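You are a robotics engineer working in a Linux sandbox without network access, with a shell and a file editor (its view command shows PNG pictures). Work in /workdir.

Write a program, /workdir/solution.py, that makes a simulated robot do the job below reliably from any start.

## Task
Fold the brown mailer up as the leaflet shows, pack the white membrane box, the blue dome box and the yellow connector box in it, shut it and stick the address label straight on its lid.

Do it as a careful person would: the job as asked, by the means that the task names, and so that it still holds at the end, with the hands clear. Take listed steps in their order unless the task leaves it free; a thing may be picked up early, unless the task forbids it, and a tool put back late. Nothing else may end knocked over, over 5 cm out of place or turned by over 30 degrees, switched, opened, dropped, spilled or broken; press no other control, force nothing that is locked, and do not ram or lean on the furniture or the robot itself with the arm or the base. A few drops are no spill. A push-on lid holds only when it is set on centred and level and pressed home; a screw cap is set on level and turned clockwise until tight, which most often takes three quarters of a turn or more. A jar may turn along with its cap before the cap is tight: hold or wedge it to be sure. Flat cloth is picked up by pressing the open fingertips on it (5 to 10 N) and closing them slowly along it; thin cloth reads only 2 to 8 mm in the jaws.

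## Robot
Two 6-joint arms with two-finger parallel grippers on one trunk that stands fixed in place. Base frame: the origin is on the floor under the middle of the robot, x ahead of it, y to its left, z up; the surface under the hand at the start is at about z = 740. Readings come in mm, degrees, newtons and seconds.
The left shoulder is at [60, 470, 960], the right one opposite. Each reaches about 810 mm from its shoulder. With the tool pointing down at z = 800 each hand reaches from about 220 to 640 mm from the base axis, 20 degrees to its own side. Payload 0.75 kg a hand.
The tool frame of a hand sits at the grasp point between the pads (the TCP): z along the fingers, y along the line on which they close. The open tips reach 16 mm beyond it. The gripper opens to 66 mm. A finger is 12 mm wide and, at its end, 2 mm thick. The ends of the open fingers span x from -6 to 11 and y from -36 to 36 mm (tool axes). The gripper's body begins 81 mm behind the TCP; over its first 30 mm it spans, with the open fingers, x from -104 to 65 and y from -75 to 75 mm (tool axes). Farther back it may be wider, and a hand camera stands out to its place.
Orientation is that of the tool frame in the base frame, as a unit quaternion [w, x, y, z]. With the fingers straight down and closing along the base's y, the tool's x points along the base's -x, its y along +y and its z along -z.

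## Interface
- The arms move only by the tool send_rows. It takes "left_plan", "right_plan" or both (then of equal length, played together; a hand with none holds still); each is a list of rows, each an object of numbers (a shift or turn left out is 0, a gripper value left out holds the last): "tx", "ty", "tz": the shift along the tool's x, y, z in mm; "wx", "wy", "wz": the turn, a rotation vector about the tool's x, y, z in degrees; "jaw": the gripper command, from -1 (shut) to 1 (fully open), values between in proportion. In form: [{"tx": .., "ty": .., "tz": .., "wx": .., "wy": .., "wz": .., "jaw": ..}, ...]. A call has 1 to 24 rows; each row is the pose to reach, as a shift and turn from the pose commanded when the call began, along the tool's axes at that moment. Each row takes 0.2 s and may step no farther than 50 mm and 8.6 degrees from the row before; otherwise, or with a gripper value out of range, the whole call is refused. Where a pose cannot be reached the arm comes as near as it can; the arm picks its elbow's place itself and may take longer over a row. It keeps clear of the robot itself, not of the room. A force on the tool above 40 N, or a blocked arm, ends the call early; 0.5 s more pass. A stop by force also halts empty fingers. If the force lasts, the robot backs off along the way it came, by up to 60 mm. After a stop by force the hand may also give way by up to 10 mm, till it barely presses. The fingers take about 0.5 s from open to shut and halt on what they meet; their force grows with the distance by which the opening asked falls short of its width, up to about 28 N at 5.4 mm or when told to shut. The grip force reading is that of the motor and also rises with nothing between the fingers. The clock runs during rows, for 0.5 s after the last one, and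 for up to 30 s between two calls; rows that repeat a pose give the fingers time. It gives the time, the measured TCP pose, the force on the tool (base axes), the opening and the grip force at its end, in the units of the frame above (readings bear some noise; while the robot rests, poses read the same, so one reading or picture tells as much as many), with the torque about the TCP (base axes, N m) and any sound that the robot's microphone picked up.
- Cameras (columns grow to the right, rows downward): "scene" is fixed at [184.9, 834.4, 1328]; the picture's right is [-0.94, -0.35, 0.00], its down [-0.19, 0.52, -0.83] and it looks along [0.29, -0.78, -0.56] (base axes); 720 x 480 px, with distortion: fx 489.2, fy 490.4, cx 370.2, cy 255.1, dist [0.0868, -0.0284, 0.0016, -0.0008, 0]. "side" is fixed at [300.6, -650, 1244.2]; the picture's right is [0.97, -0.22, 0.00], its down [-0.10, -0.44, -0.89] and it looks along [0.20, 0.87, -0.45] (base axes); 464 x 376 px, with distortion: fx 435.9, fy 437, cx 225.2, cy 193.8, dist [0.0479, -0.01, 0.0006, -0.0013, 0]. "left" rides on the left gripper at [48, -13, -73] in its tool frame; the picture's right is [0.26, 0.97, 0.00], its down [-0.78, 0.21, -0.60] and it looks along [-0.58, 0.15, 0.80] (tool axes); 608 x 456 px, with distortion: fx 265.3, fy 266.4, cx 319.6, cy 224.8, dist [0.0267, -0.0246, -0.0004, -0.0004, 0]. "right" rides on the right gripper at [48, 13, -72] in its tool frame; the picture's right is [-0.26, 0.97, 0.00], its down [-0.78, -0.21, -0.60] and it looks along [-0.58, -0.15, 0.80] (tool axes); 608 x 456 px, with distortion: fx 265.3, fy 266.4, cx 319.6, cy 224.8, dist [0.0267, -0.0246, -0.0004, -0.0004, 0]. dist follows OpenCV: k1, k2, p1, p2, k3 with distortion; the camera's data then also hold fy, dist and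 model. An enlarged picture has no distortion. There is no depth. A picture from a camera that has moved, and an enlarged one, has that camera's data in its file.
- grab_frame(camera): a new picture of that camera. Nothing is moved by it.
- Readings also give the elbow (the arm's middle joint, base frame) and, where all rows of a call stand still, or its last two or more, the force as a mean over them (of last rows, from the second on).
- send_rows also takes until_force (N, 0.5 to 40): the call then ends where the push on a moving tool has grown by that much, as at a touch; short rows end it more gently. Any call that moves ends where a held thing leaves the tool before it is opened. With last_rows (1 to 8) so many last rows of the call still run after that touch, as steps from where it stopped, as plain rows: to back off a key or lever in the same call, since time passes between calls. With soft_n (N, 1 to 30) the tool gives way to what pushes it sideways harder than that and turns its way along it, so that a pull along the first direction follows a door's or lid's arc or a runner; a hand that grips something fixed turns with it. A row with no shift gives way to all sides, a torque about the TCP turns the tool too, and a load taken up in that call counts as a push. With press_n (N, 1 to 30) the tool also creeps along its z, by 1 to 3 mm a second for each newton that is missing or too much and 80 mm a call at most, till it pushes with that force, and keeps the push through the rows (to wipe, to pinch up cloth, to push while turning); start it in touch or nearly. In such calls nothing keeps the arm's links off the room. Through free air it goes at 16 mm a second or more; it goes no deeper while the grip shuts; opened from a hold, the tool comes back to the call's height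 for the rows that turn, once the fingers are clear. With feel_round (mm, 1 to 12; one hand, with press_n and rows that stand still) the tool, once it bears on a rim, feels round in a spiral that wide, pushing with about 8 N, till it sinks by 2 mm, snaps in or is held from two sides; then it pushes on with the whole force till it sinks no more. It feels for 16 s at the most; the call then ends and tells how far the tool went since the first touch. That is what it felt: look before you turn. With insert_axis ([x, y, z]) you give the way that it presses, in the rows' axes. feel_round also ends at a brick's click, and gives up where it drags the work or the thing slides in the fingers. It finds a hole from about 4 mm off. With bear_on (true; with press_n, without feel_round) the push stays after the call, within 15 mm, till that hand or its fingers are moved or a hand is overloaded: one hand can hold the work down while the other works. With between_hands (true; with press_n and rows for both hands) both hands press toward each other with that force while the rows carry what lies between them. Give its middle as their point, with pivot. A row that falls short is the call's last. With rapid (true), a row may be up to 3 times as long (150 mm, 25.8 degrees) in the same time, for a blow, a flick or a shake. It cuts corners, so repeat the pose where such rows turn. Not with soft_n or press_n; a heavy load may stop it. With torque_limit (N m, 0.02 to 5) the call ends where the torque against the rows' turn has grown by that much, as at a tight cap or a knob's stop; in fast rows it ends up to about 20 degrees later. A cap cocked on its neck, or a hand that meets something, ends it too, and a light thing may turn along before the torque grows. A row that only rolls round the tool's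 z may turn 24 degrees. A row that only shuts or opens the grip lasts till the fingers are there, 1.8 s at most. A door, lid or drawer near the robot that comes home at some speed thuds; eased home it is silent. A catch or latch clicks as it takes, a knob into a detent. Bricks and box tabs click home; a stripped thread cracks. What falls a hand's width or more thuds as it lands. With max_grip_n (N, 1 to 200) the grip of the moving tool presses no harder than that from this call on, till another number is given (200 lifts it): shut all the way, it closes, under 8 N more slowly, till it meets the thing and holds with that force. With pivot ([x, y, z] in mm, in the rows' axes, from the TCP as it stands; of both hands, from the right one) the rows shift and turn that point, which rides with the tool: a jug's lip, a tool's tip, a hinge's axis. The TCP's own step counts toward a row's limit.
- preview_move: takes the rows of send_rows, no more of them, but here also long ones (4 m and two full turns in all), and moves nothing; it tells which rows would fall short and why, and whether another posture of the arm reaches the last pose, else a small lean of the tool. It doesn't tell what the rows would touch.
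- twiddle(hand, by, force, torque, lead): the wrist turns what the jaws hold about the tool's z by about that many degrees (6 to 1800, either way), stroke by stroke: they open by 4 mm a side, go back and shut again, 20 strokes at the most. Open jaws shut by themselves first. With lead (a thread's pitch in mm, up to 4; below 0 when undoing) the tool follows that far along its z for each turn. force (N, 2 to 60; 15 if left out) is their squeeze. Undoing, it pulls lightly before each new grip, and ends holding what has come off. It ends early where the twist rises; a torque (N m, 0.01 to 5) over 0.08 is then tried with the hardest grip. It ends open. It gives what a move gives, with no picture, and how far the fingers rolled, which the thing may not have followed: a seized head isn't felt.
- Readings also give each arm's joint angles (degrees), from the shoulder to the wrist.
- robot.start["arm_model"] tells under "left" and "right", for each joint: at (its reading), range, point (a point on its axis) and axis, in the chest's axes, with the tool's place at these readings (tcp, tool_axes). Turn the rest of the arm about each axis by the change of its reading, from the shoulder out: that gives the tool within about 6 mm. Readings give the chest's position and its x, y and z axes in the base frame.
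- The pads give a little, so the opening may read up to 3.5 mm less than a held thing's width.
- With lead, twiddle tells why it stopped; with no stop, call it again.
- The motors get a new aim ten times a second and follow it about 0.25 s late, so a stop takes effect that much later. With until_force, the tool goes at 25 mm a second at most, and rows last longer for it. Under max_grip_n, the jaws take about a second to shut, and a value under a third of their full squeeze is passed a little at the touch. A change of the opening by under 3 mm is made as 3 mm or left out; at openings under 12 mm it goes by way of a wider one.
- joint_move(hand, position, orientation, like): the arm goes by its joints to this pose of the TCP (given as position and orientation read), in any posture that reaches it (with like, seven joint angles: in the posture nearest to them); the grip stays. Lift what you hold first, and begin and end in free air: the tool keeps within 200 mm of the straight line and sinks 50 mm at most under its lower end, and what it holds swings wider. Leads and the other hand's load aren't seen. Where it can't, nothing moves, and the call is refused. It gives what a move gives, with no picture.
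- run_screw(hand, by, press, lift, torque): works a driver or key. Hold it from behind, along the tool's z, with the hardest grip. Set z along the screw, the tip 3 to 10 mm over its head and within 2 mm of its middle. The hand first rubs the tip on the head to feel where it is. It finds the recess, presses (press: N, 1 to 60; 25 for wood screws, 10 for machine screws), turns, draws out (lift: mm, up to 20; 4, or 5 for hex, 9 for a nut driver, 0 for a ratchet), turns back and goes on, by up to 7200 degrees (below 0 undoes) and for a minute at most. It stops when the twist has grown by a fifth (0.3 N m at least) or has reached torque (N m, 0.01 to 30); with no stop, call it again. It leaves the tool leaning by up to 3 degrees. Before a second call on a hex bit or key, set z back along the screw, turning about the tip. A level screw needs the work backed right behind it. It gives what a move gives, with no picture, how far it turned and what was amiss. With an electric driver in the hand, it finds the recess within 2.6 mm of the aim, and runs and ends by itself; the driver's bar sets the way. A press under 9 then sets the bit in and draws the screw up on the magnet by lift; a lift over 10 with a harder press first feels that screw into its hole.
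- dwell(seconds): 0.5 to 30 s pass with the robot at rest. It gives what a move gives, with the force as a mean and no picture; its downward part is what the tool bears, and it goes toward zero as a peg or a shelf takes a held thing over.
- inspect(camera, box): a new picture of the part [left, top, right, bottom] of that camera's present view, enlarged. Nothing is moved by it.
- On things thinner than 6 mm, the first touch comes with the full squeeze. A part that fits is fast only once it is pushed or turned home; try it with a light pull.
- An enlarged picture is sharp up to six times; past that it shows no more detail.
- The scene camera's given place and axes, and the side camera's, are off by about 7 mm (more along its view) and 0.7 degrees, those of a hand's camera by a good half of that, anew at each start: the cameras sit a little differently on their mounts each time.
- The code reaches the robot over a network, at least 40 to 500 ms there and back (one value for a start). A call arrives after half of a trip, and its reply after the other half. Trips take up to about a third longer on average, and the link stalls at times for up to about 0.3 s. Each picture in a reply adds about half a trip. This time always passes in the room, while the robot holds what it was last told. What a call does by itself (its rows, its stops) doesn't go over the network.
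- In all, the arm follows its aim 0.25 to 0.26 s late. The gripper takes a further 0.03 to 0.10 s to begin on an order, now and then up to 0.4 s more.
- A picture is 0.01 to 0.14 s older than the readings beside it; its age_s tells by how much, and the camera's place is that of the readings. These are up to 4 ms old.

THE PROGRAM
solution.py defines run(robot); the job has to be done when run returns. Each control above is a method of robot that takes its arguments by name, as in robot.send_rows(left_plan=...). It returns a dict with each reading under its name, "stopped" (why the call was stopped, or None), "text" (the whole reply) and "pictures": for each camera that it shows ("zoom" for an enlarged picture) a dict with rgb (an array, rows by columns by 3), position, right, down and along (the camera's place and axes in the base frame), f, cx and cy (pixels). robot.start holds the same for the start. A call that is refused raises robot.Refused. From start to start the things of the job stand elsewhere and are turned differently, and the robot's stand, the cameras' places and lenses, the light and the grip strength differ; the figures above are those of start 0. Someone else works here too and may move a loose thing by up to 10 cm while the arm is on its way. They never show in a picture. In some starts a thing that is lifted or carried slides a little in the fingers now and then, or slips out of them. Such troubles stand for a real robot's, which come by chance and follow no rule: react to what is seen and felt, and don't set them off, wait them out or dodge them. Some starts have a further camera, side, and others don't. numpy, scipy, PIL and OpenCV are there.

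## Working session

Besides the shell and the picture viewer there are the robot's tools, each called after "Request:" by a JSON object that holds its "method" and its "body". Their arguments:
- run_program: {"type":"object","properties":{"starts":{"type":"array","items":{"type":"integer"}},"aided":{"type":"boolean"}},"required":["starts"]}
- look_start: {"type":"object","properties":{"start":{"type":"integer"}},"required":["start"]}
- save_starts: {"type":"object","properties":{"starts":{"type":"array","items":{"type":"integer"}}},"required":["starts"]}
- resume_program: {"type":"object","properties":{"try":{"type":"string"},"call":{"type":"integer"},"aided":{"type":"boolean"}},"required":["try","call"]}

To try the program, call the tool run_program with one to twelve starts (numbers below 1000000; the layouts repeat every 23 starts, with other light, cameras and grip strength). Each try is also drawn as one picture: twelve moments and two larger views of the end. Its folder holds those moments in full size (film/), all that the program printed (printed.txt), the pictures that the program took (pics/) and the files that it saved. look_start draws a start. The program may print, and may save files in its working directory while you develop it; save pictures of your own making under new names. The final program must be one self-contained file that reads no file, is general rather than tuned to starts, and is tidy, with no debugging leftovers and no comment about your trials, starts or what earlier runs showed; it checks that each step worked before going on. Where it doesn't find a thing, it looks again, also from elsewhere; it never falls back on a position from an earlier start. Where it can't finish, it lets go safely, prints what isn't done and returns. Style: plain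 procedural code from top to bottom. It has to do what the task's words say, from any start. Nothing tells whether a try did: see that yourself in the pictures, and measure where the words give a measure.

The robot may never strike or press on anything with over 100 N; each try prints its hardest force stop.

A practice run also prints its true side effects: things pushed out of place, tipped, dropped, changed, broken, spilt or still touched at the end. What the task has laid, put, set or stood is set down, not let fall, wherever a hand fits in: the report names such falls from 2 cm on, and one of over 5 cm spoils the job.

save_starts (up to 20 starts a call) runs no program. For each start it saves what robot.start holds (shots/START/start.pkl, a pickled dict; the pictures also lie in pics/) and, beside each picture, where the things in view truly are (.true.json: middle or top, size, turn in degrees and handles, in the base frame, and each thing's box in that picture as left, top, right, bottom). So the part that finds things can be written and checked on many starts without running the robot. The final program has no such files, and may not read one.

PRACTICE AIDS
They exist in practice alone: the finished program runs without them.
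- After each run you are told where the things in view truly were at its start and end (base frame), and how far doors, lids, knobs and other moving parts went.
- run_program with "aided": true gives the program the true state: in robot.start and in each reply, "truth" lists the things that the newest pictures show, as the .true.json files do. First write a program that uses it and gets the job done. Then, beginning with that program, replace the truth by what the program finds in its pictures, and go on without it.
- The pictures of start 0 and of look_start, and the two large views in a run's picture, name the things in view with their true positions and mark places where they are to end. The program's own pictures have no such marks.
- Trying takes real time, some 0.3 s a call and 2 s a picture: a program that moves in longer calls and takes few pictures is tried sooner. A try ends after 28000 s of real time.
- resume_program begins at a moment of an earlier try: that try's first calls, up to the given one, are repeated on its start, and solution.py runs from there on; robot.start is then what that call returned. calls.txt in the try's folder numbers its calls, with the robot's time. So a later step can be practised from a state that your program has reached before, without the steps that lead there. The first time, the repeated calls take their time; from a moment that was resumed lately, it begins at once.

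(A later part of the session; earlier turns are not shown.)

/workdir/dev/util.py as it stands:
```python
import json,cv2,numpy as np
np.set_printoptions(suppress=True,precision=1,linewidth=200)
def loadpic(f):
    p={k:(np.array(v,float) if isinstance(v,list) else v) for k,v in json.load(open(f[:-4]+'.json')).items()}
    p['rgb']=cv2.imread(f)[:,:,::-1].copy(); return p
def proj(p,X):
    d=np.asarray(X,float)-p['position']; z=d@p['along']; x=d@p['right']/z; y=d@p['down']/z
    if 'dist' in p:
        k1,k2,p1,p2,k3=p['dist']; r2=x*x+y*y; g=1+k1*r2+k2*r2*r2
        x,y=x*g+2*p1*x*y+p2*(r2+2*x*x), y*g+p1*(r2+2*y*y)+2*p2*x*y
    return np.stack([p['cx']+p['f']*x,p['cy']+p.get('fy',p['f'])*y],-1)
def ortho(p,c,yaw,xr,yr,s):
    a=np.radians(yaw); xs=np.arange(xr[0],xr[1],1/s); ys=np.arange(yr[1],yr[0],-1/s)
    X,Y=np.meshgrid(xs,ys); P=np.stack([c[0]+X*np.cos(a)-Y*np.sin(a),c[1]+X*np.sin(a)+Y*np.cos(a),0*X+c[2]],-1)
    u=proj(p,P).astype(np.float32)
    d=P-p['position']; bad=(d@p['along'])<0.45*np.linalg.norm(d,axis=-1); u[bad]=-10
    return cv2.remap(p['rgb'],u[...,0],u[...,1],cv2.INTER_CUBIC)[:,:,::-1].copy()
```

```bash
cd /workdir/dev; wc -l *.py *.sh; cat arm.py kin.py lab.py
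```

```text
   65 arm.py
   22 boxmodel.py
   16 d2.py
    9 d3.py
   30 d4.py
   36 design.py
   42 dry.py
   15 dryr.py
   33 e032.py
   43 flatfit.py
   47 geo.py
   53 kin.py
   61 lab.py
   15 sheet.py
  253 steps.py
   20 truths.py
   17 util.py
    2 last.sh
  779 total
import re
from kin import *
HANDS=('left','right')
TIP=pose([4,0,16.5],np.eye(3)); UNTIP=np.linalg.inv(TIP)
DRAG=np.array([.12,.75,.52,.25,.3,.15])
S={'off':{h:np.zeros(6) for h in HANDS},'cmd':{},'goal':{},'way':{h:np.zeros(6) for h in HANDS},'bias':{h:np.zeros(6) for h in HANDS},'sounds':[],'push':{h:np.zeros(3) for h in HANDS}}
STIFF=np.array([43,265,227,78,37,10.4])
def sag(q):
    u,f=np.sin(np.radians(q[1]+UA)),np.sin(np.radians(q[1]+q[2]))
    return np.array([0,.75*u+.55*f,.6*f,0,0,0])
WRIST=pose([0,0,-199.8],np.eye(3))
def lever(h,q,P=TIP):
    p=(fk(h,q)@P)[:3,3]
    return np.array([(fk(h,q+d)@P)[:3,3]-p for d in np.eye(6)*.01])/np.radians(10)
def tip(h):
    q=joints(S['r'],h); F=fk(h,q)
    T=fk(h,q+S['off'][h]); T[:3,3]+=np.array(S['r'][h+'_position'])-F[:3,3]
    return T@TIP
def jump(h,T):
    C=fk(h,ik(h,T@UNTIP)-S['off'][h]-sag(ik(h,T@UNTIP)))
    S['r']=S['robot'].joint_move(hand=h,position=list(C[:3,3]),orientation=quat(C[:3,:3]))
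    S['cmd'][h]=C; S['goal'][h]=T
def span(A,B,speed,turn):
    return max(np.linalg.norm(B[:3,3]-A[:3,3])/speed,np.linalg.norm(rv(A[:3,:3].T@B[:3,:3]))/turn)
def play(paths,jaws={},push={},**kw):
    n=max(len(p) for p in paths.values()); cmds={}
    for h,path in paths.items():
        path=path+[path[-1]]*(n-len(path)); q=joints(S['r'],h); cmds[h]=[]; way=S['way'][h]
        F0=S['push'][h]; F1=S['push'][h]=np.array(push.get(h,F0),float)
        for k,T in enumerate(path):
            qn=ik(h,T@UNTIP,q)-S['off'][h]
            way=np.clip(way+(qn-q)/.12,-1,1); q=qn
            F=F0+(F1-F0)*(k+1)/n
            if np.linalg.norm(F)>10:
                rub=np.linalg.solve(lever(h,q,WRIST)[:3],np.radians(STIFF*DRAG*way)[:3])
                F=F-unit(F)*np.clip(np.linalg.norm(F+rub)-33,0,np.linalg.norm(F)-10)
            cmds[h].append(fk(h,q-sag(q)+DRAG*way+np.degrees(lever(h,q)@F/STIFF)))
        S['way'][h]=way; S['goal'][h]=path[-1]
    was={h:S['r'][h+'_gripper_width'] for h in HANDS}
    for i in range(0,n,24):
        plans={}; far=False
        for h in cmds:
            part=cmds[h][i:i+24]
            plans[h+'_plan']=[row(S['cmd'][h],C,np.interp(i+k+1,[0,n],[was[h],jaws[h]])/33-1 if h in jaws else None) for k,C in enumerate(part)]
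            far|=max(span(A,B,49,8.5) for A,B in zip([S['cmd'][h]]+part,part))>1
            S['cmd'][h]=part[-1]
        S['r']=S['robot'].send_rows(**plans,**kw,**({'rapid':True} if far else {}))
        S['moved']=list(cmds); hook()
        if S['r']['stopped'] and 'held thing' in S['r']['stopped']:
            k=int(re.search(r'row (\d+)',S['r']['stopped']).group(1))
            for h in HANDS: q=joints(S['r'],h); S['cmd'][h]=fk(h,q-sag(q))
            return play({**{h:[S['goal'][h]] for h in HANDS},**{h:p[min(i+k-1,len(p)-1):] for h,p in paths.items()}},jaws,push)
        if S['r']['stopped'] or any('out of reach' in k for k in S['r']): raise RuntimeError('stop')
def hook(): pass
def move(speed=200,turn=60,jaws={},push={},kw={},**goals):
    goals={h:[S['goal'][h]]+(list(g) if isinstance(g,list) else [g]) for h,g in goals.items()}
    times={h:np.cumsum([0]+[span(A,B,speed,turn)+1e-6 for A,B in zip(g,g[1:])]) for h,g in goals.items()}
    n=int(np.ceil(max(t[-1] for t in times.values())/.2)); paths={}
    for h,g in goals.items():
        at=np.interp(np.arange(1,n+1)/n*times[h][-1],times[h],np.arange(len(g)))
        paths[h]=[mix(g[min(int(a),len(g)-2)],g[min(int(a),len(g)-2)+1],a-min(int(a),len(g)-2)) for a in at]
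    play(paths,jaws,push,**kw)
def swing(jaws={},**goals):
    ends={h:(ik(h,S['goal'][h]@UNTIP,joints(S['r'],h)),ik(h,T@UNTIP)) for h,T in goals.items()}
    move(**{h:[fk(h,a+(b-a)*f)@TIP for f in np.linspace(0,1,13)[1:]] for h,(a,b) in ends.items()},jaws=jaws,speed=250,turn=100)
import numpy as np
from scipy.spatial.transform import Rotation as Rot
SHOULDER={'left':np.array([60.,470,960]),'right':np.array([60.,-470,960])}
SIDE={'left':-1,'right':1}
def rot(axis,deg):
    axis={'x':[1,0,0],'y':[0,1,0],'z':[0,0,1]}[axis] if isinstance(axis,str) else axis
    return Rot.from_rotvec(np.radians(deg)*np.asarray(axis,float)/np.linalg.norm(axis)).as_matrix()
def rv(R): return Rot.from_matrix(R).as_rotvec(degrees=True)
def unrv(v): return Rot.from_rotvec(v,degrees=True).as_matrix()
def pose(p,R):
    T=np.eye(4);T[:3,:3]=R;T[:3,3]=p;return T
TOOL0=rot('y',90)
UP=np.hypot(59.55,300); UA=np.degrees(np.arctan2(59.55,300))
def fk(h,q):
    s=SIDE[h]; R=rot('z',s*q[0])@rot('y',q[1]); p=SHOULDER[h]+R@[59.55,0,300]
    R=R@rot('y',q[2]-90); p=p+R@[300,0,0]
    R=R@rot('x',s*q[3])@rot('y',q[4])@rot('x',s*q[5])
    return pose(p+R@[199.8,0,0],R@TOOL0)
def ik(h,T,near=None):
    s=SIDE[h]; w=T[:3,3]-199.8*T[:3,2]-SHOULDER[h]
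    a=np.degrees(np.arctan2(w[1],w[0])); d=min(np.linalg.norm(w),UP+300-1e-6)
    lean=np.degrees(np.arctan2(np.hypot(w[0],w[1]),w[2]))
    q1=lean-np.degrees(np.arccos((UP*UP+d*d-9e4)/(2*UP*d)))-UA
    q2=180-np.degrees(np.arccos((UP*UP+9e4-d*d)/(600*UP)))+UA
    W=(rot('z',a)@rot('y',q1+q2-90)).T@T[:3,:3]@TOOL0.T
    e=Rot.from_matrix(W).as_euler('XYX',degrees=True)
    q=np.array([s*a,q1,q2,s*e[0],e[1],s*e[2]])
    if near is not None:
        for i in (3,5): q[i]=near[i]+(q[i]-near[i]+180)%360-180
    return q
def read(r,h):
    o=r[h+'_orientation']; return pose(r[h+'_position'],Rot.from_quat([*o[1:],o[0]]).as_matrix())
def joints(r,h): return np.delete(np.array(r[h+'_joint angles']),2)
def down(spin=0,tilt=0,az=0):
    "fingers down, turned by spin about the vertical, then leant so that they point toward az"
    return rot([np.sin(np.radians(az)),-np.cos(np.radians(az)),0],tilt)@rot('z',spin)@rot('y',180)
def quat(R):
    q=Rot.from_matrix(R).as_quat(); return [float(v) for v in (q[3],*q[:3])]
def mix(A,B,f):
    return pose(A[:3,3]+f*(B[:3,3]-A[:3,3]),A[:3,:3]@unrv(f*rv(A[:3,:3].T@B[:3,:3])))
def row(C,T,jaw=None):
    D=np.linalg.inv(C)@T
    r=dict(zip(('tx','ty','tz','wx','wy','wz'),map(float,[*D[:3,3],*rv(D[:3,:3])])))
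    if jaw is not None: r['jaw']=float(jaw)
    return r
def unit(v): return np.asarray(v,float)/np.linalg.norm(v)
def at(h,p,body,jaw,side=0):
    "mailer-frame pose, written for the right hand and mirrored for the left"
    z=-unit(body); y=unit(jaw-z*(z@jaw)); T=pose(np.array(p,float)-side*y,np.c_[np.cross(y,z),y,z])
    return T if h=='right' else np.diag([-1,1,1,1])@T@np.diag([1,-1,1,1])
def cs(a): return np.cos(np.radians(a))
def sn(a): return np.sin(np.radians(a))
def sph(az,tilt): return np.array([cs(az)*sn(tilt),sn(az)*sn(tilt),cs(tilt)])
import arm,pickle,time
from arm import *
from util import proj
np.set_printoptions(suppress=True,precision=1,linewidth=220,floatmode='fixed')
OUT=open('out.txt','w'); KEEP=open('states.pkl','wb')
def log(*a): print(*a,file=OUT,flush=True)
def thing(n): 
    for t in S['r']['truth']:
        if t['name']==n: return t
def trueM():
    m=thing('brown mailer'); return pose([*m['centre'][:2],740],rot('z',m['yaw']))
def angles():
    A={''.join(w[0] for w in t['name'].split()[2:]):t['now'] for t in S['r']['truth'] if 'now' in t}; old=S.setdefault('seen',{})
    new={k:v for k,v in A.items() if abs(v-old.get(k,0))>1.2}; old.update(new)
    return ' '.join(sorted('%s=%.0f'%kv for kv in new.items()))
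def lowtip(h,T=None):
    T=tip(h) if T is None else T; y=T[:3,1]; w=S['r'][h+'_gripper_width']/2
    return T[:3,3]-np.sign(y[2])*y*w*(abs(y[2])>.2)
def state(tag=''):
    import traceback
    r=S['r']; m=thing('brown mailer'); I=np.linalg.inv(S['M']); ln=[f.lineno for f in traceback.extract_stack() if 'solution' in f.filename]
    extra=[f'{k}: {str(v)[:90]}' for k,v in r.items() if not k.startswith(('left_','right_','chest','left joints','right joints','stops so')) and k not in('t','text','pictures','truth','arm_model') and v]
    f=lambda v:','.join('%.0f'%x for x in v)
    ms=m and f([*m['centre'],m['yaw'],m['tilt']])
    if not S.get('quiet') or extra: log('%.1f'%r['t'],ln[-1] if ln else '',tag,*[f"{h[0]}{','.join(S.get('fmt','%.0f')%x for x in (I@[*lowtip(h),1])[:3])} e{f((I@tip(h))[:3,3]-(I@S['goal'][h])[:3,3])} w{r[h+'_gripper_width']:.0f}/{r.get(h+'_grip_force',0):.0f} F{f(r.get(h+'_contact_force',[0])[-1:])}" for h in S.get('moved',HANDS)],ms if ms!=S.get('ms') else '',angles(),*extra)
    if not S.get('quiet'): S['ms']=ms
    pickle.dump((r['t'],{k:v for k,v in S.items() if k not in('robot','r','cams')}),KEEP); KEEP.flush()
def zoom(cam,X,w):
    p=S['cams'][cam]; u=proj(p,X); H,W=p['rgb'].shape[:2]; k=w*p['f']/np.linalg.norm(X-p['position'])
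    r=S['robot'].inspect(camera=cam,box=[max(0,int(u[0]-k)),max(0,int(u[1]-k*H/W)),min(W,int(u[0]+k)),min(H,int(u[1]+k*H/W))])
    S['r']['truth']=r['truth']
def W(x,y,z): return (S['M']@[x,y,z,1])[:3]
def P(x,y,z,spin=0,tilt=0,az=0,fy=0):
    R=S['M'][:3,:3]@down(spin,tilt,az); return pose(W(x,y,z)-fy*R[:,1],R)
OFFS={12:{'left':[0.23,-0.21,0.01,-0.18,0.48,3.49],'right':[1.44,0.20,-0.29,-2.36,-1.22,-2.68]}}
def begin(robot,s):
    S['robot']=robot;S['r']=robot.start;S['cams']=pickle.load(open(f'/workdir/shots/{s}/start.pkl','rb'))['pictures']
    S['off']={h:np.array(v) for h,v in OFFS[s].items()}; S['M']=trueM()
    for h in HANDS: jump(h,tip(h))
    arm.hook=state
def V(x,y,z): return S['M'][:3,:3]@[x,y,z]
def cs(a): return np.cos(np.radians(a))
def sn(a): return np.sin(np.radians(a))
def Q(x,y,z,az,tilt,w=66,flip=1,lean=0):
    "jaws in the plane of the lean; place of the lower finger's inner tip edge"
    R=S['M'][:3,:3]@down(az+90*flip,tilt,az)@rot('y',-lean); return pose(W(x,y,z)-flip*w/2*R[:,1],R)
def dwell(t):
    S['r']=S['robot'].dwell(seconds=t); state('dwell')
def hzoom(h,box=(100,120,540,450)):
    S['robot'].inspect(camera=h,box=list(box))
def resume(robot,run):
    S['robot']=robot;S['r']=robot.start;S['cams']=pickle.load(open(f'/workdir/shots/{run.split("start")[1]}/start.pkl','rb'))['pictures']
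    f=open(f'/workdir/runs/{run}/states.pkl','rb'); A=[]
    while f.peek(1): A.append(pickle.load(f))
    t,st=min(A,key=lambda a:abs(a[0]-robot.start['t'])); S.update(st); S['quiet']=0; log('resumed',t,robot.start['t']); arm.hook=state
def safe(f):
    def run(robot):
        try: f(robot)
        except Exception as e:
            import traceback; log('EXC',traceback.format_exc().split('\n')[-4:][0] if not isinstance(e,RuntimeError) else '',repr(e)[:300])
    return run
```

```bash
cd /workdir/dev; cat steps.py
```

```text
from lab import *
def lift(h,x,y,az,r,flip,lean,top=42,N=10,Pz=20,Fi=1):
    d=min(62-r,14); x-=d*cs(az); y-=d*sn(az); w=d+r+4
    A=lambda z,t,w:Q(x,y,z+5*abs(sn(lean)),az,t,w,flip,lean)
    for k in range(3):
        S['quiet']=1
        move(**{h:[A(70,-3,w),A(12,-3,w)]},jaws={h:w},kw={'max_grip_n':N})
        move(**{h:A(2,-3,w)},speed=25)
        play({h:[A(2,-3,w)]*2},push={h:[0,0,-Pz]})
        play({h:[A(2,-3,w-3)]*2},jaws={h:r-12},push={h:V(-Fi*cs(az),-Fi*sn(az),-Pz)})
        S['quiet']=0
        move(**{h:[A(2+2*sn(t),t,d*cs(t)+np.sqrt(r*r-(d*sn(t))**2)) for t in (top/3,top*2/3,top)]},turn=30)
        ok=S['r'][h+'_gripper_width']>r-6 or 'right_grip_force' not in S['r']
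        play({h:[A(4,top,w-8),A(9,top,w-8)]},jaws={h:66},push={h:[0,0,0]})
        move(**{h:[A(35,top,66),A(80,0,66)]})
        S['M']=trueM()
        if ok: break
def hold(h,x,y,tilt=45,az=0,H=15,w=50):
    s=SIDE[h]; L=lambda z:P(s*x,y,z,90+s*(90-az),tilt,90+s*(90-az))
    move(**{h:[L(70),L(12)]},jaws={h:w})
    move(**{h:L(5)},speed=20); S['goal'][h]=tip(h); move(**{h:tip(h)},push={h:[0,0,-H]})
    S['M']=trueM()
def unhold(h):
    T=S['goal'][h]; play({h:[pose([0,0,z],np.eye(3))@T for z in (2,8)]},push={h:[0,0,0]})
    move(**{h:pose([0,0,70],np.eye(3))@T})
class quiet:
    def __enter__(s): S['quiet']=1
    def __exit__(s,*a): S['quiet']=0
from boxmodel import frames
def G(h,panel,ang,x,y,d,flip=-1,off=0,M=None):
    return (S['M'] if M is None else M)@frames(ang)[panel]@at(h,(x,y,off),(cs(d),sn(d),0),(0,0,flip))
def A(h,p,body,jaw,side=0): return S['M']@at(h,p,body,jaw,side)
def up(T,z): return pose([0,0,z],np.eye(3))@T
def back(T,d): return T@pose([0,0,-d],np.eye(3))
def press(h,T,H=14,w=0):
    with quiet():
        move(**{h:[up(T,70),up(T,8)]},jaws={h:w},kw={'max_grip_n':200})
        move(**{h:T},speed=20); S['goal'][h]=tip(h)
    move(**{h:tip(h)},push={h:[0,0,-H]})
def look(w=200,z=30):
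    for c in ('scene','side'):
        if c in S['cams']: zoom(c,W(0,20,z),w)
    a=angles()
    if a: log('   seen',a)
def shift(name,x,y,yaw,h='left'):
    t=thing(name); c=t['centre']; s=(t['yaw']+90)%180-90; T=pose([c[0],c[1],744],down(s)); U=pose([x,y,744.5],down(yaw))
    with quiet():
        move(**{h:[up(T,70),up(T,25)]},jaws={h:66},kw={'max_grip_n':15}); move(**{h:T},speed=50)
    play({h:[T]*5},jaws={h:t['size'][1]-12})
    move(**{h:[up(T,50),up(U,50),up(U,10),U]},speed=150)
    with quiet():
        play({h:[U]*2},jaws={h:66}); move(**{h:up(U,90)})
def ear(h,wall,a,t=0,e0=0):
    s=1 if wall=='back' else -1; n=h+' '+wall+' ear'; U=lambda p,k=0:A(h,p,(.9-.55*k,-.35*k,1) if s>0 else (.46-.16*k,-.25*k,1),(-1,0,0))
    def E(e):
        F=frames({wall:a,'right '+wall+' ear':e})['right '+wall+' ear']
        return U((F@[122,s*(59+min(e,100)*.12),-7,1])[:3],min(e/80,1)),1.3*V(*(F[:3,2]*[SIDE[h],1,1]))
    y=s*(62+37*cs(a)+44*sn(-e0))
    with quiet():
        move(**{h:[U((150,y,75)),U((150,y,14)),U((124,y,12))]},jaws={h:0},speed=120)
        move(**{h:[E(e)[0] for e in (0,20,40,60)]},push={h:E(60)[1]},speed=60)
    move(**{h:[E(e)[0] for e in (80,100,120,141)]},push={h:E(130)[1]},speed=60); S['ang'][n]=75
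    if t: dwell(t)
    move(**{h:[E(115)[0],up(E(100)[0],45)]},push={h:[0,0,0]})
def fork(h,O,N,y=-8,lean=-.2):
    d=np.subtract(O,N); w=np.hypot(*d)
    return A(h,((O[0]+N[0])/2,y,(O[1]+N[1])/2),(-d[1]/w,lean,d[0]/w),(d[0],0,d[1])),w

def I(h,a,b,c,s,off=0):
    return S['M']@frames({h+' outer':a,h+' top':b,h+' inner':c})[h+' inner']@at(h,(149+s,-8,off),(1,-.2,0),(0,0,-1))
def flap(h,top=97):
    ang=S['ang']; T=A(h,(203,-8,4),(.2,-.2,1),(1,0,0),33)
    with quiet():
        move(**{h:[up(T,60),T]},jaws={h:66},kw={'max_grip_n':200})
    move(**{h:I(h,0,0,82,10)},jaws={h:0},speed=18)
    move(**{h:[I(h,a,0,c,12) for a,c in ((20,65),(45,42),(70,18),(86,0))]},speed=50,push={h:V(-1.5*SIDE[h],0,0)}); ang[h+' outer']=86; ang[h+' inner']=0
    with quiet():
        move(**{h:I(h,76,0,0,12,-34)},jaws={h:50},push={h:[0,0,0]},speed=60)
        move(**{h:I(h,76,0,0,-9.5,-34)},speed=50)
        move(**{h:[I(h,76,0,0,-9.5,-10),I(h,80,0,0,-9.5)]},jaws={h:14},speed=40,push={h:V(-SIDE[h],0,0)})
    play({h:[I(h,80,0,0,-9.5)]*3},jaws={h:0})
    move(**{h:[I(h,a,b,0,s-6.8) for a,b,s in ((72,15,-3),(60,30,-2),(40,56,0))]},speed=50,push={h:V(2*SIDE[h],0,-2)})
    move(**{h:[I(h,a,b,0,s-6.8) for a,b,s in ((25,74,1),(12,88,2),(4,top,3))]},speed=50,push={h:V(0,0,-3)}); dwell(3)
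    move(**{h:[I(h,a,b,0,-4) for a,b in ((30,68),(55,42),(86,12))]},speed=70,push={h:V(-1.5*SIDE[h],0,0)}); dwell(2)
    with quiet():
        move(**{h:[I(h,70,22,0,-4),I(h,48,40,0,-4)]},push={h:[0,0,0]},speed=80); ang.update({h+' outer':48,h+' top':40})
        move(**{h:I(h,48,40,0,2,3)},jaws={h:40},speed=20)
    move(**{h:I(h,48,40,0,70,3)})
def roll(h):
    T,w=fork(h,(148,52),(138,55),0,0)
    move(**{h:[up(T,55),T]},jaws={h:w},speed=100)
    for O,N,k in (((146,36),(102,54),0),((118,40),(72,59),0),((96,38),(58,54),.2),((96,35),(63,46),.6),((96,33),(70,38),1),((96,33),(77,35),1)):
        T,w=fork(h,O,N,-8*k,-.2*k); move(**{h:T},jaws={h:w},push={h:V(-SIDE[h],0,0)},speed=30,turn=25)
def seat(h):
    Z=lambda z,w=10:fork(h,(95,z),(95-w,z))[0]
    move(**{h:Z(19,27)},jaws={h:27},speed=25)
    play({h:[Z(20,22),Z(22,17),Z(24,13),Z(25),Z(26)]},jaws={h:9},push={h:[0,0,0]})
    play({h:[Z(26)]*3},jaws={h:0})
    play({h:[Z(z) for z in (26,24,22)]},jaws={h:0},push={h:[0,0,-22]})
    play({h:[Z(z) for z in (20,18,16)]},jaws={h:0},push={h:[0,0,-25]})
    T=tip(h); play({h:[T]*2},jaws={h:0},push={h:[0,0,0]}); move(**{h:T},jaws={h:40})
def nudge(h):
    U=lambda p:A(h,p,(.2,-.2,1),(1,0,0))
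    K=lambda a,r,o=7:U((65,48.5+r*cs(a)+o*sn(a),1.5+r*sn(a)-o*cs(a)))
    with quiet():
        move(**{h:[U((130,0,215)),U((120,150,215)),U((65,150,200)),K(58,168)]},jaws={h:0})
    move(**{h:[K(a,172) for a in (65,75,85,94)]},speed=120)
    K=lambda a,r,o=7:U((60,-48.5-r*cs(a)-o*sn(a),1.5+r*sn(a)-o*cs(a)))
    with quiet():
        move(**{h:[U((65,70,215)),U((110,-60,200)),U((80,-95,90)),K(55,38)]})
    move(**{h:[K(a,38) for a in (70,85,96)]},speed=50)
    move(**{h:[K(65,40),U((70,-85,110)),U((140,-40,125))]})
TRAY={'front':89,'back':89,**{h+' '+n:90 for h in HANDS for n in ('outer','top','inner','front ear','back ear')}}
def clamp(h,y=-28,H=12):
    T=A(h,(90,y,36),(0,-.35,1),(1,0,0))
    with quiet():
        move(**{h:[up(T,70),T]},jaws={h:36},speed=120,kw={'max_grip_n':200})
        play({h:[T]*3},jaws={h:0})
    play({h:[T]*2},push={h:[0,0,-H]}); S['M']=trueM()
def unclamp(h):
    T=S['goal'][h]
    with quiet():
        play({h:[T]},push={h:[0,0,0]}); play({h:[T]*2},jaws={h:36}); move(**{h:up(T,80)})
def on(h,panel,ang,p,body,jaw=(0,0,1)):
    return S['M']@frames({'back':89,**ang})[panel]@at(h,p,body,jaw)
def wing(h):
    n=h+' wing'; K=lambda e:on(h,n,{n:e},(107,155,0),(.27,1,0))
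    with quiet():
        swing(**{h:back(K(0),50)},jaws={h:36}); move(**{h:K(0)},speed=100); play({h:[K(0)]*3},jaws={h:0})
    move(**{h:[K(e) for e in (25,50,75,105)]}); dwell(2)
    with quiet():
        move(**{h:[K(80),K(58)]}); play({h:[K(58)]*2},jaws={h:24})
    move(**{h:back(K(58),45)}); S['ang'][n]=58
    C=lambda x,d,b=12:(on(h,'lid',{},(x,156,(d-b)/2),(1,1,0)),d+b)
    with quiet():
        T,w=C(125,23); swing(**{h:back(T,30)},jaws={h:w}); move(**{h:T})
    S['ang'][n]=95
    for a in ((85,23),(68,21),(60,14,8)): T,w=C(*a); move(**{h:T},jaws={h:w},speed=40,push={h:V(-SIDE[h],0,0)})
    T,w=C(60,5,2); play({h:[T]*4},jaws={h:4},push={h:[0,0,0]})
    T,w=C(70,23); move(**{h:T},jaws={h:w},speed=30); move(**{h:back(C(110,23)[0],30)})
def tuck(h):
    K=lambda l,t,s=14:on(h,'tuck',{'lid':l,'tuck':t},(40,191+s,0),(.2,1,0)); ang=S['ang']
    with quiet():
        move(**{h:[up(S['goal'][h],90),K(0,0,65)]},jaws={h:44}); move(**{h:K(0,0)},speed=100)
        play({h:[K(0,0)]*3},jaws={h:0})
    for part in (((-14,25),(-30,50)),((-48,80),(-66,110))): ang['lid'],ang['tuck']=part[-1]; move(**{h:[K(*a) for a in part]},turn=40,speed=60,push={h:V(0,1.5,-2)})
    dwell(4); ang.update(lid=-35,tuck=60)
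    with quiet():
        move(**{h:[K(-50,85),K(-36,60)]},push={h:[0,0,0]}); play({h:[K(-36,60)]*2},jaws={h:30})
    move(**{h:K(-36,60,70)})
def shut(h,g):
    def C(y,d,b=18,l=-35,n=0): return on(h,'lid',{'lid':l},(35,y,d),(.2,1,n))@pose([0,-SIDE[h]*(d+b)/2,0],np.eye(3)),d+b
    ang=S['ang']
    with quiet():
        T,w=C(228,8,28,n=.55); move(**{h:[back(T,25),T]},jaws={h:w})
    ang['tuck']=105
    for a,n in (((211,20),.45),((194,25),.3),((176,22),.1),((167,14,10),0)): T,w=C(*a,n=n); move(**{h:T},jaws={h:w},speed=40,push={h:V(0,-1,-2)})
    T,w=C(167,5,2); play({h:[T]*4},jaws={h:0},push={h:[0,0,0]}); unclamp(g)
    move(**{g:A(g,(190,-40,150),(0,-.35,1),(1,0,0))})
    for ls in ((-20,-5),(10,25),(40,58)): ang['lid']=ls[-1]; move(**{h:[C(167,5,2,l)[0] for l in ls]},speed=50,turn=35,push={h:[0,0,-3]})
    dwell(4); ang['lid']=34
    move(**{h:[C(167,5,2,l)[0] for l in (46,34)]},push={h:[0,0,0]})
    T,w=C(180,24,l=34); move(**{h:T},jaws={h:w},speed=30); move(**{h:C(220,24,l=34)[0]})
def down_lid(h):
    def K(l,t,w): return A(h,(frames({'back':90,'lid':l})['lid']@[22,172,-1.5,1])[:3],(.1,-sn(t),cs(t)),(0,-1,0),-w/2)
    with quiet(): move(**{h:[up(S['goal'][h],30),up(K(30,0,26),40)]},jaws={h:26})
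    for l,t in ((30,0),(42,6),(55,12),(63,15),(70,15),(78,6),(85,0),(91,0)): S['ang']['lid']=l; move(**{h:K(l,t,26)},speed=50,push={h:[0,0,-2*(l>30)]})
    play({h:[K(91,0,26)]*3},push={h:[0,0,-15]}); dwell(3)
    unhold(h)
def ridge(h,l,t,s2=23,x=33,k=.2):
    s1=np.interp(l,[-30,40],[14,27])
    F=frames({'back':90,'lid':l,'tuck':t}); a=(F['lid']@[x,191-s1,-1.5,1])[:3]; b=(F['tuck']@[x,191+s2,-1.5,1])[:3]; d=unit(b-a)
    return A(h,(a+b)/2,(k,d[2],-d[1]),d),np.linalg.norm(b-a)
def lab():
    t=thing('address label')
    if t: log('   label',np.round((np.linalg.inv(S['M'])@[*t['centre'],1])[:3],1),t['centre'],t['yaw'],t['tilt'],t['size'],t['foot_top_z'])
def nip(L,e=22,az=-22,d=0): return L@at('right',V0(27,-12,0)+d*sph(az,90),sph(az,90-e),(0,0,1))
def V0(*a): return np.array(a,float)
EDGE={'right inner':(149,-15,0,46,-1,-.2),'left inner':(-149,0,180,46,1,0),'front':(-30,-48.5,-90,49,-1,0),'tuck':(-35,191,90,41.6,1,.2)}
def astride(n,d,z,t,w):
    x,y,az,r,s,k=EDGE[n]
    return S['M']@pose([x,y,0],rot('z',az))@at('right',(-d,0,z+5*abs(k)),(-sn(t),k,cs(t)),(s*cs(t),0,s*sn(t)),-s*w/2)
def real(): return 'right_grip_force' in S['r']
def relook():
    if real() and thing('brown mailer'): S['M']=trueM()
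def prise(n,h='left',top=42):
    r=EDGE[n][3]; d=min(62-r,14); w=66; dz=0; K=lambda z,t,w:astride(n,d,z+dz,t,w); inward=-V(cs(EDGE[n][2]),sn(EDGE[n][2]),0); good=0
    for k in range(6):
        with quiet():
            move(**{h:[K(70,-3,w),K(12,-3,w)]},jaws={h:w},kw={'max_grip_n':11},turn=100)
            move(**{h:K(3,-3,w)},speed=25,push={h:[0,0,-4]}); dz+=tip(h)[2,3]-K(2.5,-3,w)[2,3]
            play({h:[K(2,-3,w)]*2},push={h:[0,0,-21]})
            play({h:[K(2,-3,(w+d+r)/2),K(2,-3,d+r-2*good)]},jaws={h:r-12},push={h:inward+[0,0,-20]})
        move(**{h:[K(2+2*sn(t),t,d*cs(t)+np.sqrt(r*r-(d*sn(t))**2)-4*good) for t in (top/3,top*2/3,top)]},turn=35)
        good+=S['r'][h+'_gripper_width']>r-8 or not real()
        if good==2: dwell(2)
        with quiet(): play({h:[K(4,top,d+r-4),K(9,top,d+r-4)]},jaws={h:66},push={h:[0,0,0]})
        move(**{h:[K(35,top,66),K(70,0,66)]}); relook()
        if good==2: S['ang'][n]=38; break
def take(n,h='left'):
    K=lambda z,t,w:astride(n,10,z,t,w)
    with quiet():
        move(**{h:[K(70,-3,64),K(12,-3,64)]},jaws={h:64},kw={'max_grip_n':12},turn=100); move(**{h:K(3,0,64)},speed=25); play({h:[K(3,0,64)]*2},push={h:[0,0,-16]})
    move(**{h:[K(3,3,40),K(3,3,16)]},jaws={h:16},speed=10)
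    move(**{h:astride(n,0,6,0,0)},jaws={h:0},push={h:[0,0,-2]},speed=8,kw={'max_grip_n':200}); S['ang'][n]=88
def walls():
    h,g=HANDS; ang=S['ang']
    take('front'); F=lambda a:astride('front',0,6,a-90,0)
    move(left=F(125),turn=40); dwell(1)
    with quiet(): move(left=F(72),turn=60,push={h:[0,0,0]}); play({h:[F(72)]*2},jaws={h:30})
    move(left=back(F(72),75)); ang['front']=68; relook()
    take('tuck'); relook()
    press(g,A(g,(60,-25,3),(.55,-.25,1),(1,0,0)),14)
    def K(a): return S['M']@frames({'back':a,'tuck':np.interp(a,[0,90,150],[90,8,-8])})['tuck']@at(h,(35,196,0),(.2,1,0),(0,0,1))
    M0=S['M']; H=np.linalg.inv(M0)@S['goal'][g]
    for part in ((10,25),(40,55,70),(85,100)): a=part[-1]; S['M']=mix(M0,pose([398,100,740],rot('z',-90)),(a-25)/75); ang.update(back=a,tuck=max(90-a,0)); move(left=[K(a) for a in part],right=S['M']@H,speed=70,push={h:V(0,-1.3*sn(a)+cs(a),1.3*cs(a)+sn(a))})
    with quiet():
        play({h:[K(100)]*2},push={h:V(0,-.5,-3)}); unhold(g); move(right=A(g,(200,0,110),(.45,0,1),(1,0,0)))
    for part in ((115,128),(140,149)): ang['back']=part[-1]; move(left=[K(a) for a in part],speed=70,push={h:[0,0,-3]})
    B=lambda a,o=-2:A(g,(frames({'back':a})['back']@[35,86,o,1])[:3],(.5,0,1),(-1,0,0))
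    with quiet():
        swing(right=A(g,(150,40,130),(.42,0,1),(-1,0,0))); move(right=[up(B(135),60),up(B(135),5)])
    for a,f in ((142,10),(155,18),(168,14)): move(right=B(a),speed=15,push={g:[0,0,-f]})
    dwell(4); look(170); ang['back']=137
    with quiet():
        move(right=[B(150),B(135),up(B(135),10)],speed=40,push={g:[0,0,0]}); move(right=[up(B(135),60),A(g,(200,0,130),(.42,0,1),(-1,0,0))])
    ang['back']=95; move(left=[K(a) for a in (135,120,108,96)],speed=100,push={h:[0,0,0]})
    with quiet(): play({h:[K(96)]*2},jaws={h:40})
    move(left=back(K(96),60)); relook()
    with quiet():
        move(left=A(h,(150,-20,230),(.1,-.1,1),(0,-1,0))); swing(left=A(h,(150,-60,170),(.1,-.15,1),(1,0,0)),right=A(g,(170,-70,130),(.45,-.2,1),(1,0,0)),jaws={h:0})
    press(h,A(h,(55,-18,3),(.15,-.25,1),(1,0,0)),18)
    F=lambda a,o=-3:A(g,(frames({'front':a})['front']@[45,-87,o,1])[:3],(.55,-.05-.3*np.clip((a-100)/50,0,1),1),(1,0,0))
    with quiet(): move(right=[up(F(60,-20),60),F(60,-20)])
    move(right=[F(a) for a in (80,100,120,138)],speed=60,push={g:V(0,2.5,-3)})
    for a,f in ((152,14),(168,12)): move(right=F(a),speed=15,push={g:V(0,1.5,-f)})
    dwell(4); look(170)
    move(right=[F(140),F(120),F(100),F(85,-10),up(F(85,-10),60)],push={g:[0,0,0]},speed=80); ang['front']=95; unhold(h); relook()
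PIVOT=pose([0,37,0],np.eye(3))
def lean(h,p):
    for k in np.arange(0,.7,.05):
        T=pose([0,0,0],rot('z',-90))@at('right',(0,0,0),rot('z',90)@(k*unit((SHOULDER[h]-p)*[1,1,0])+[0,-.15*SIDE[h],1]),(-1,0,0)); T[:3,3]=p
        if np.linalg.norm(p-216*T[:3,2]-SHOULDER[h])<555: break
    return T
def drag(M):
    P0,P1=S['M']@PIVOT,M@PIVOT; turn=np.clip(rv(P0[:3,:3].T@P1[:3,:3])[2],-70,70)
    H={h:[lean(h,mix(P0,P1,f)[:3,3]+rot('z',turn*(f-.5))@[0,-78*SIDE[h],3]) for f in np.linspace(0,1,7)] for h in HANDS}
    with quiet():
        move(**{h:[up(H[h][0],90),up(H[h][0],8)] for h in HANDS},jaws={h:0 for h in HANDS},kw={'max_grip_n':200})
        move(**{h:H[h][0] for h in HANDS},speed=15,push={h:[0,0,-14] for h in HANDS})
    move(**H,speed=70); S['M']=M
    with quiet(): play({h:[up(H[h][-1],z) for z in (2,8)] for h in HANDS},push={h:[0,0,0] for h in HANDS})
    move(**{h:up(H[h][-1],90) for h in HANDS}); relook()
```

```bash
cd /workdir/dev; cat boxmodel.py geo.py dry.py dryr.py last.sh flatfit.py util.py truths.py
```

```text
from kin import *
def mirror(P): return [(-x,y) for x,y in P[::-1]]
def both(P): return P+mirror(P)
PANELS={'base':(None,None,None,both([(93.2,-48.5),(93.2,48.5)])),
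 'front':('base',(0,-48.5),(-1,0),both([(89.8,-97.5),(89.8,-48.5)])),
 'back':('base',(0,48.5),(1,0),both([(89.8,48.5),(89.8,97.5)])),
 'lid':('back',(0,97.5),(1,0),both([(82,97.5),(82,191)])),
 'tuck':('lid',(0,191),(1,0),both([(77,191),(77,211),(76,217),(72,225),(64,231),(57,232.6)]))}
for n,(par,x,P) in {'front ear':('front',89.8,[(89.8,-95.5),(108.5,-94.5),(133.5,-79.5),(133.5,-55.5),(130,-51),(89.8,-51)]),
 'back ear':('back',89.8,[(89.8,51),(130,51),(133.5,55.5),(133.5,78.5),(108.5,94),(89.8,95)]),
 'wing':('lid',82,[(82,100),(88,101),(94,104),(103,112),(113,126),(121,139.5),(121,169.5),(82,183.5)]),
 'outer':('base',93.2,[(93.2,-49.7),(142.2,-49.7),(142.2,49.7),(93.2,49.7)]),
 'top':('outer',142.2,[(142.2,-45.7),(149,-45.7),(149,45.7),(142.2,45.7)]),
 'inner':('top',149,[(149,-45.7),(195,-42.7),(195,42.7),(149,45.7)])}.items():
    for h,s in SIDE.items():
        PANELS[h+' '+n]=(par if par in PANELS else h+' '+par,(s*x,0),(0,-s),P if s>0 else mirror(P))
def frames(ang):
    F={'base':pose([0,0,1.5],np.eye(3))}
    for n,(par,p,a,_) in PANELS.items():
        if par:
            R=rot([*a,0],ang.get(n,0)); p=np.array([*p,0.]); F[n]=F[par]@pose(p-R@p,R)
    return F
"offline clearance model"
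from kin import *
from scipy.spatial import ConvexHull
import itertools
def box(x,y,z): return np.array(list(itertools.product(x,y,z)),float)
def hull(V,step=8):
    H=ConvexHull(V); pts=[]
    for s in H.simplices:
        a,b,c=V[s]; n=int(max(np.linalg.norm(a-b),np.linalg.norm(a-c),np.linalg.norm(b-c))/step)+1
        pts+=[a+(b-a)*i/n+(c-a)*j/n for i in range(n+1) for j in range(n+1-i)]
    pts=np.array(pts); _,i=np.unique(np.round(pts/step*1.3),axis=0,return_index=True)
    return dict(V=V,eq=np.unique(H.equations.round(5),axis=0),pts=np.r_[V,pts[i]],tri=H.simplices)
FING={s:hull(np.r_[box((-1,9),(0,2*s),(16.5,)),box((-20,29),(3*s,27*s),(-50,)),box((-18,18),(5*s,27*s),(-72,))],5) for s in (1,-1)}
BODY={'rail':hull(np.r_[box((-25,20),(-75,75),(-72,-96)),box((35,),(-20,20),(-92,-96))]),'motor':hull(box((-38,18),(-17,17),(-96,-132))),
 'd405':hull(np.r_[box((-105,),(-23,23),(-95,)),box((-114,),(-23,23),(-117,)),box((-70,),(-23,23),(-135,)),box((-40,),(-15,15),(-112,-132))]),'wrist':hull(box((-32,28),(-30,30),(-132,-222)),12)}
CAM={h:hull(box((47,67),(s*3,s*23),(-72,-94))) for h,s in SIDE.items()}
FORE=hull(box((0,320),(-32,32),(-22,22)),20)
def parts(h,q,w):
    T=fk(h,q); P={k:(v,T) for k,v in BODY.items()}; P['cam']=(CAM[h],T)
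    for s in (1,-1): P['f%+d'%s]=(FING[s],T@pose([0,s*w/2,0],np.eye(3)))
    R=rot('z',SIDE[h]*q[0])@rot('y',q[1]); P['fore']=(FORE,pose(SHOULDER[h]+R@[59.55,0,300],R@rot('y',q[2]-90)))
    return P
def d1(a,b):
    D=np.linalg.inv(b[1])@a[1]; p=a[0]['pts']@D[:3,:3].T+D[:3,3]; e=b[0]['eq']
    return (p@e[:,:3].T+e[:,3]).max(1).min()
def gap(A,B):
    best=(1e9,'','')
    for n,a in A.items():
        ca=a[1][:3,:3]@a[0]['V'].mean(0)+a[1][:3,3]; ra=np.linalg.norm(a[0]['V']-a[0]['V'].mean(0),axis=1).max()
        for m,b in B.items():
            cb=b[1][:3,:3]@b[0]['V'].mean(0)+b[1][:3,3]; rb=np.linalg.norm(b[0]['V']-b[0]['V'].mean(0),axis=1).max()
            if np.linalg.norm(ca-cb)-ra-rb>min(best[0],60): continue
            d=d1(a,b) if rb>300 else min(d1(a,b),d1(b,a))
            if d<best[0]: best=(d,n,m)
    return best
PLAT={'platform':(hull(box((-300,170),(-600,600),(795,833)),400),np.eye(4))}
TABLE={'table':(hull(box((200,900),(-600,600),(700,740)),400),np.eye(4))}
def report(qs,ws,extra={}):
    P={h:parts(h,qs[h],ws[h]) for h in qs}; out=[]
    if len(P)==2: out.append(('hands',*gap(P['left'],P['right'])))
    for h in P:
        out.append((h,*gap(P[h],PLAT))); out.append((h,*gap({k:v for k,v in P[h].items() if k[0:2] not in('f+','f-')},{**TABLE,**extra})))
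        q=qs[h]; out.append((h,min(70-q[1],q[2]-11,175-abs(q[3]),126-q[4],abs(q[4]),175-abs(q[5]))*2,'joint',str(q.round())))
    return out
from boxmodel import PANELS,frames
CARD={n:hull(np.array([(x,y,z) for x,y in v[3] for z in (-1.5,1.5)]),10) for n,v in PANELS.items()}
def card(M,ang): return {n:(CARD[n],M@F) for n,F in frames(ang).items()}
"dry run of solution.py on a perfect robot: clearances and limits only"
import sys,os,pickle
sys.path[:0]=['/workdir/dev','/workdir']; os.chdir('/workdir/tmp')
from geo import *
import truths
s=int(sys.argv[1])
SEEN={}
class Fake:
    def __init__(self):
        self.start=pickle.load(open(f'/workdir/shots/{s}/start.pkl','rb')); self.start['truth']=list(truths.truth(s).values())
        self.q={h:joints(self.start,h) for h in SIDE}; self.c={h:fk(h,self.q[h]) for h in SIDE}; self.w={h:66 for h in SIDE}; self.t=0;self.n=0
    def rep(self):
        r={'t':self.t,'truth':self.start['truth'],'stopped':None,'text':''}
        for h in SIDE:
            r[h+'_joint angles']=list(np.insert(self.q[h],2,0)); r[h+'_position']=fk(h,self.q[h])[:3,3]; r[h+'_gripper_width']=self.w[h]
        return r
    def check(self,W):
        import traceback
        ln=[f.lineno for f in traceback.extract_stack() if 'solution' in f.filename or 'steps' in f.filename][:2]
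        bad=[f'{w[0]} {w[2]}-{w[3]} {w[1]:.0f}' for w in W.values() if w[1]<(20 if w[2]=="joint" else 8)]
        import re; key=lambda b:(tuple(ln),re.sub(r'\[.*','',b) if 'joint' in b else b.rsplit(' ',1)[0]); val=lambda b:float(b.split()[-1])
        bad=[b for b in bad if val(b)<SEEN.get(key(b),99)-5]; SEEN.update({key(b):val(b) for b in bad})
        if bad: print('line',ln,*bad,sep=' | ')
    def joint_move(self,hand,position,orientation,**k):
        self.c[hand]=read({'h_position':position,'h_orientation':orientation},'h'); self.q[hand]=ik(hand,self.c[hand]); self.t+=2; return self.rep()
    def send_rows(self,**k):
        import arm
        H=[h for h in SIDE if h+'_plan' in k]; c0=dict(self.c); W={}; n=len(k[H[0]+'_plan'])
        for i in range(n):
            for h in H:
                r=k[h+'_plan'][i]; self.c[h]=c0[h]@pose([r['tx'],r['ty'],r['tz']],unrv([r['wx'],r['wy'],r['wz']]))
                q=ik(h,self.c[h],self.q[h]); q=q+arm.sag(q)-np.degrees(arm.lever(h,q)@arm.S['push'][h]/arm.STIFF); self.q[h]=np.clip(self.q[h],q-arm.DRAG,q+arm.DRAG)
                if 'jaw' in r: self.w[h]=33*(r['jaw']+1)
            if (n-1-i)%2==0:
              for j,w in enumerate(report({h:self.q[h]+arm.S['off'][h] for h in SIDE},self.w,card(arm.S['M'],arm.S.get('ang',{})))):
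                if j not in W or w[1]<W[j][1]: W[j]=w
        self.check(W); self.t+=.2*n+.6; return self.rep()
    def inspect(self,**k): return self.rep()
    def grab_frame(self,**k): return self.rep()
    def dwell(self,seconds): self.t+=seconds; return self.rep()
import solution
f=Fake(); solution.run(f); print('time',round(f.t))
"dry run from a resume point: dryr.py run call"
import sys,pickle,re
run,call=sys.argv[1:3]; sys.argv[1]=run.split('start')[1]
src=open('/workdir/dev/dry.py').read().split('import solution')[0]; exec(src)
t=[float(l.split()[1]) for l in open(f'/workdir/runs/{run}/calls.txt') if l.split()[0]==call][0]
f=open(f'/workdir/runs/{run}/states.pkl','rb'); A=[]
while f.peek(1): A.append(pickle.load(f))
st=min(A,key=lambda a:abs(a[0]-t))[1]
F=Fake(); F.t=t
for h in SIDE: F.c[h]=st['cmd'][h]; F.q[h]=ik(h,F.c[h])
for th in F.start['truth']:
    if th['name']=='brown mailer': th['centre']=list(st['M'][:3,3]); th['yaw']=rv(st['M'][:3,:3])[2]
F.start={**F.start,**F.rep()}
import solution
solution.run(F); print('time',round(F.t)); print(*[l for l in open('out.txt') if 'EXC' in l])
d=$(ls -d /workdir/runs/*/ | tail -1); cd $d; awk 'NR==FNR{if($4!="inspect"&&$4!="grab_frame")c[$2]=$1;next}{if($1 in c)$1="#"c[$1];print}' calls.txt out.txt | tail -n ${1:-100} | cut -c1-220
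f=$(ls pics/*.png 2>/dev/null| grep -v 000_ | tail -${4:-12}); [ -n "$f" ] && python3 /workdir/dev/sheet.py /workdir/tmp/a.png ${2:-3} ${3:-450} $f
from util import *
from kin import *
from scipy.optimize import least_squares
from scipy.ndimage import map_coordinates
HALF=[(0,232.6),(57,232.6),(64,231),(72,225),(76,217),(77,211),(77,191),(82,191),(82,183.5),(121,169.5),(121,139.5),(113,126),(103,112),(94,104),(88,101),(82,100),(82,97.5),(89.8,97.5),(89.8,95),(108.5,94),(133.5,78.5),(133.5,55.5),(130,51),(142,49.7),(142,45.7),(195,42.7),(195,10),(198,8),(198,-8),(195,-10),(195,-42.7),(142,-45.7),(142,-49.7),(130,-51),(133.5,-55.5),(133.5,-79.5),(108.5,-94.5),(89.8,-95.5),(89.8,-97.5),(11,-97.5),(8,-90),(0,-86.5)]
OUT=np.array(HALF+[(-x,y) for x,y in HALF[-2:0:-1]],float)
def samples(step=6):
    P=[];N=[]
    for a,b in zip(OUT,np.roll(OUT,-1,0)):
        L=np.linalg.norm(b-a)
        if L<7: continue
        n=max(1,int((L-4)/step)); t=(b-a)/L
        for s in 2+(np.arange(n)+.5)/n*(L-4): P.append([*(a+s*t),1.0]);N.append([-t[1],t[0],0])
    for sx in (-1,1):
        for y in (-6,0,6):
            P+= [[sx*84,y,1],[sx*88.4,y,1]];N+=[[sx,0,0],[-sx,0,0]]
    return np.array(P),np.array(N)
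def campose(p): return pose(p['position'],Rot.from_matrix(np.c_[p['right'],p['down'],p['along']]).as_matrix())
def withpose(p,T): return {**p,'position':T[:3,3],'right':T[:3,0],'down':T[:3,1],'along':T[:3,2]}
def brown(rgb):
    f=cv2.GaussianBlur(rgb.astype(np.float32),(0,0),0.8); s=f.sum(2)+30
    return (f[...,0]-f[...,2])/s-2*np.maximum(0,(2*f[...,1]-f[...,0]-f[...,2])/s-0.08), f.max(2)
def fit(p,M,T0=None,ranges=(45,30,20,12,6,4,3)):
    P,N=samples(); P=P@M[:3,:3].T+M[:3,3]; N=N@M[:3,:3].T
    B,V=brown(p['rgb']); dark=cv2.dilate(cv2.morphologyEx((V<55).astype(np.uint8),cv2.MORPH_OPEN,np.ones((5,5))),np.ones((5,5))).astype(np.float32)
    T0=campose(p) if T0 is None else T0; x=np.zeros(6)
    cam=lambda x: withpose(p,T0@pose(x[:3],unrv(x[3:])))
    for r in ranges:
        c=cam(x); u=proj(c,P); t=proj(c,P+np.cross(N,[0,0,1]))-u; n=np.c_[-t[:,1],t[:,0]]; n/=np.linalg.norm(n,axis=1)[:,None]; n*=np.sign(((proj(c,P+N)-u)*n).sum(1))[:,None]
        s=np.arange(-r-2,r+2.1,.5); g=u[:,None]+s[None,:,None]*n[:,None]
        b=map_coordinates(B,[g[...,1],g[...,0]],order=1,cval=np.nan); d=map_coordinates(dark,[g[...,1],g[...,0]],order=1,cval=1)
        b[d>0.2]=np.nan
        e=np.nan_to_num(b[:,:-6]-b[:,6:],nan=0); k=e.argmax(1); dd=P-c['position']; ok=(e.max(1)>0.07)&(dd@c['along']>0.5*np.linalg.norm(dd,axis=1))
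        w=np.maximum(e-0.6*e.max(1)[:,None],0)*(abs(np.arange(e.shape[1])[None]-k[:,None])<8); off=(w*s[3:-3]).sum(1)/(w.sum(1)+1e-9)
        tg=u+off[:,None]*n
        f=lambda x: np.r_[((proj(cam(x),P[ok])-tg[ok])*n[ok]).sum(1),x[:3]/15*r/6,x[3:]/6*r/6]
        res=least_squares(f,x,loss='cauchy',f_scale=r/5); x=res.x
    return campose(cam(x)),ok.sum(),np.median(abs(res.fun[:-6])) if ok.any() else 99,cam(x)
def draw(p,M):
    im=p['rgb'][:,:,::-1].copy(); P,N=samples(4); P=P@M[:3,:3].T+M[:3,3]
    for u in proj(p,P):
        if abs(u).max()<2000: cv2.circle(im,(int(u[0]*16),int(u[1]*16)),14,(0,0,255),-1,cv2.LINE_AA,4)
    return im
import json,cv2,numpy as np
np.set_printoptions(suppress=True,precision=1,linewidth=200)
def loadpic(f):
    p={k:(np.array(v,float) if isinstance(v,list) else v) for k,v in json.load(open(f[:-4]+'.json')).items()}
    p['rgb']=cv2.imread(f)[:,:,::-1].copy(); return p
def proj(p,X):
    d=np.asarray(X,float)-p['position']; z=d@p['along']; x=d@p['right']/z; y=d@p['down']/z
    if 'dist' in p:
        k1,k2,p1,p2,k3=p['dist']; r2=x*x+y*y; g=1+k1*r2+k2*r2*r2
        x,y=x*g+2*p1*x*y+p2*(r2+2*x*x), y*g+p1*(r2+2*y*y)+2*p2*x*y
    return np.stack([p['cx']+p['f']*x,p['cy']+p.get('fy',p['f'])*y],-1)
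def ortho(p,c,yaw,xr,yr,s):
    a=np.radians(yaw); xs=np.arange(xr[0],xr[1],1/s); ys=np.arange(yr[1],yr[0],-1/s)
    X,Y=np.meshgrid(xs,ys); P=np.stack([c[0]+X*np.cos(a)-Y*np.sin(a),c[1]+X*np.sin(a)+Y*np.cos(a),0*X+c[2]],-1)
    u=proj(p,P).astype(np.float32)
    d=P-p['position']; bad=(d@p['along'])<0.45*np.linalg.norm(d,axis=-1); u[bad]=-10
    return cv2.remap(p['rgb'],u[...,0],u[...,1],cv2.INTER_CUBIC)[:,:,::-1].copy()
import json,glob,pickle
def truth(s):
    T={}
    for f in glob.glob(f'/workdir/shots/{s}/pics/*.true.json'):
        for t in json.load(open(f))['things']:
            T[t['name']]=t
    return T
if __name__=='__main__':
  for s in range(40):
    T=truth(s)
    d=pickle.load(open(f'/workdir/shots/{s}/start.pkl','rb'))
    print(s,' | '.join(f"{n[:6]} {[int(x) for x in T[n]['centre']]} {[int(x) for x in T[n]['size']]} {T[n]['yaw']:.0f}" if n in T else n+' --' for n in ['brown mailer','white membrane box','blue dome box','yellow connector box','address label']))
  for s in range(40):
    d=pickle.load(open(f'/workdir/shots/{s}/start.pkl','rb'))
    print(s,d['left_position'],d['right_position'],d['chest position'],d['pictures']['scene']['position'],d['pictures']['scene']['f'],d['pictures']['scene']['rgb'].shape,d['pictures'].get('side',{}).get('position'),d['pictures']['left']['f'])
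  A={}
  for s in range(40):
    for n,t in truth(s).items(): A.setdefault(n,[]).append(s)
  for n in A: print(n,len(A[n]))
  for n,t in truth(0).items(): print(t)
```

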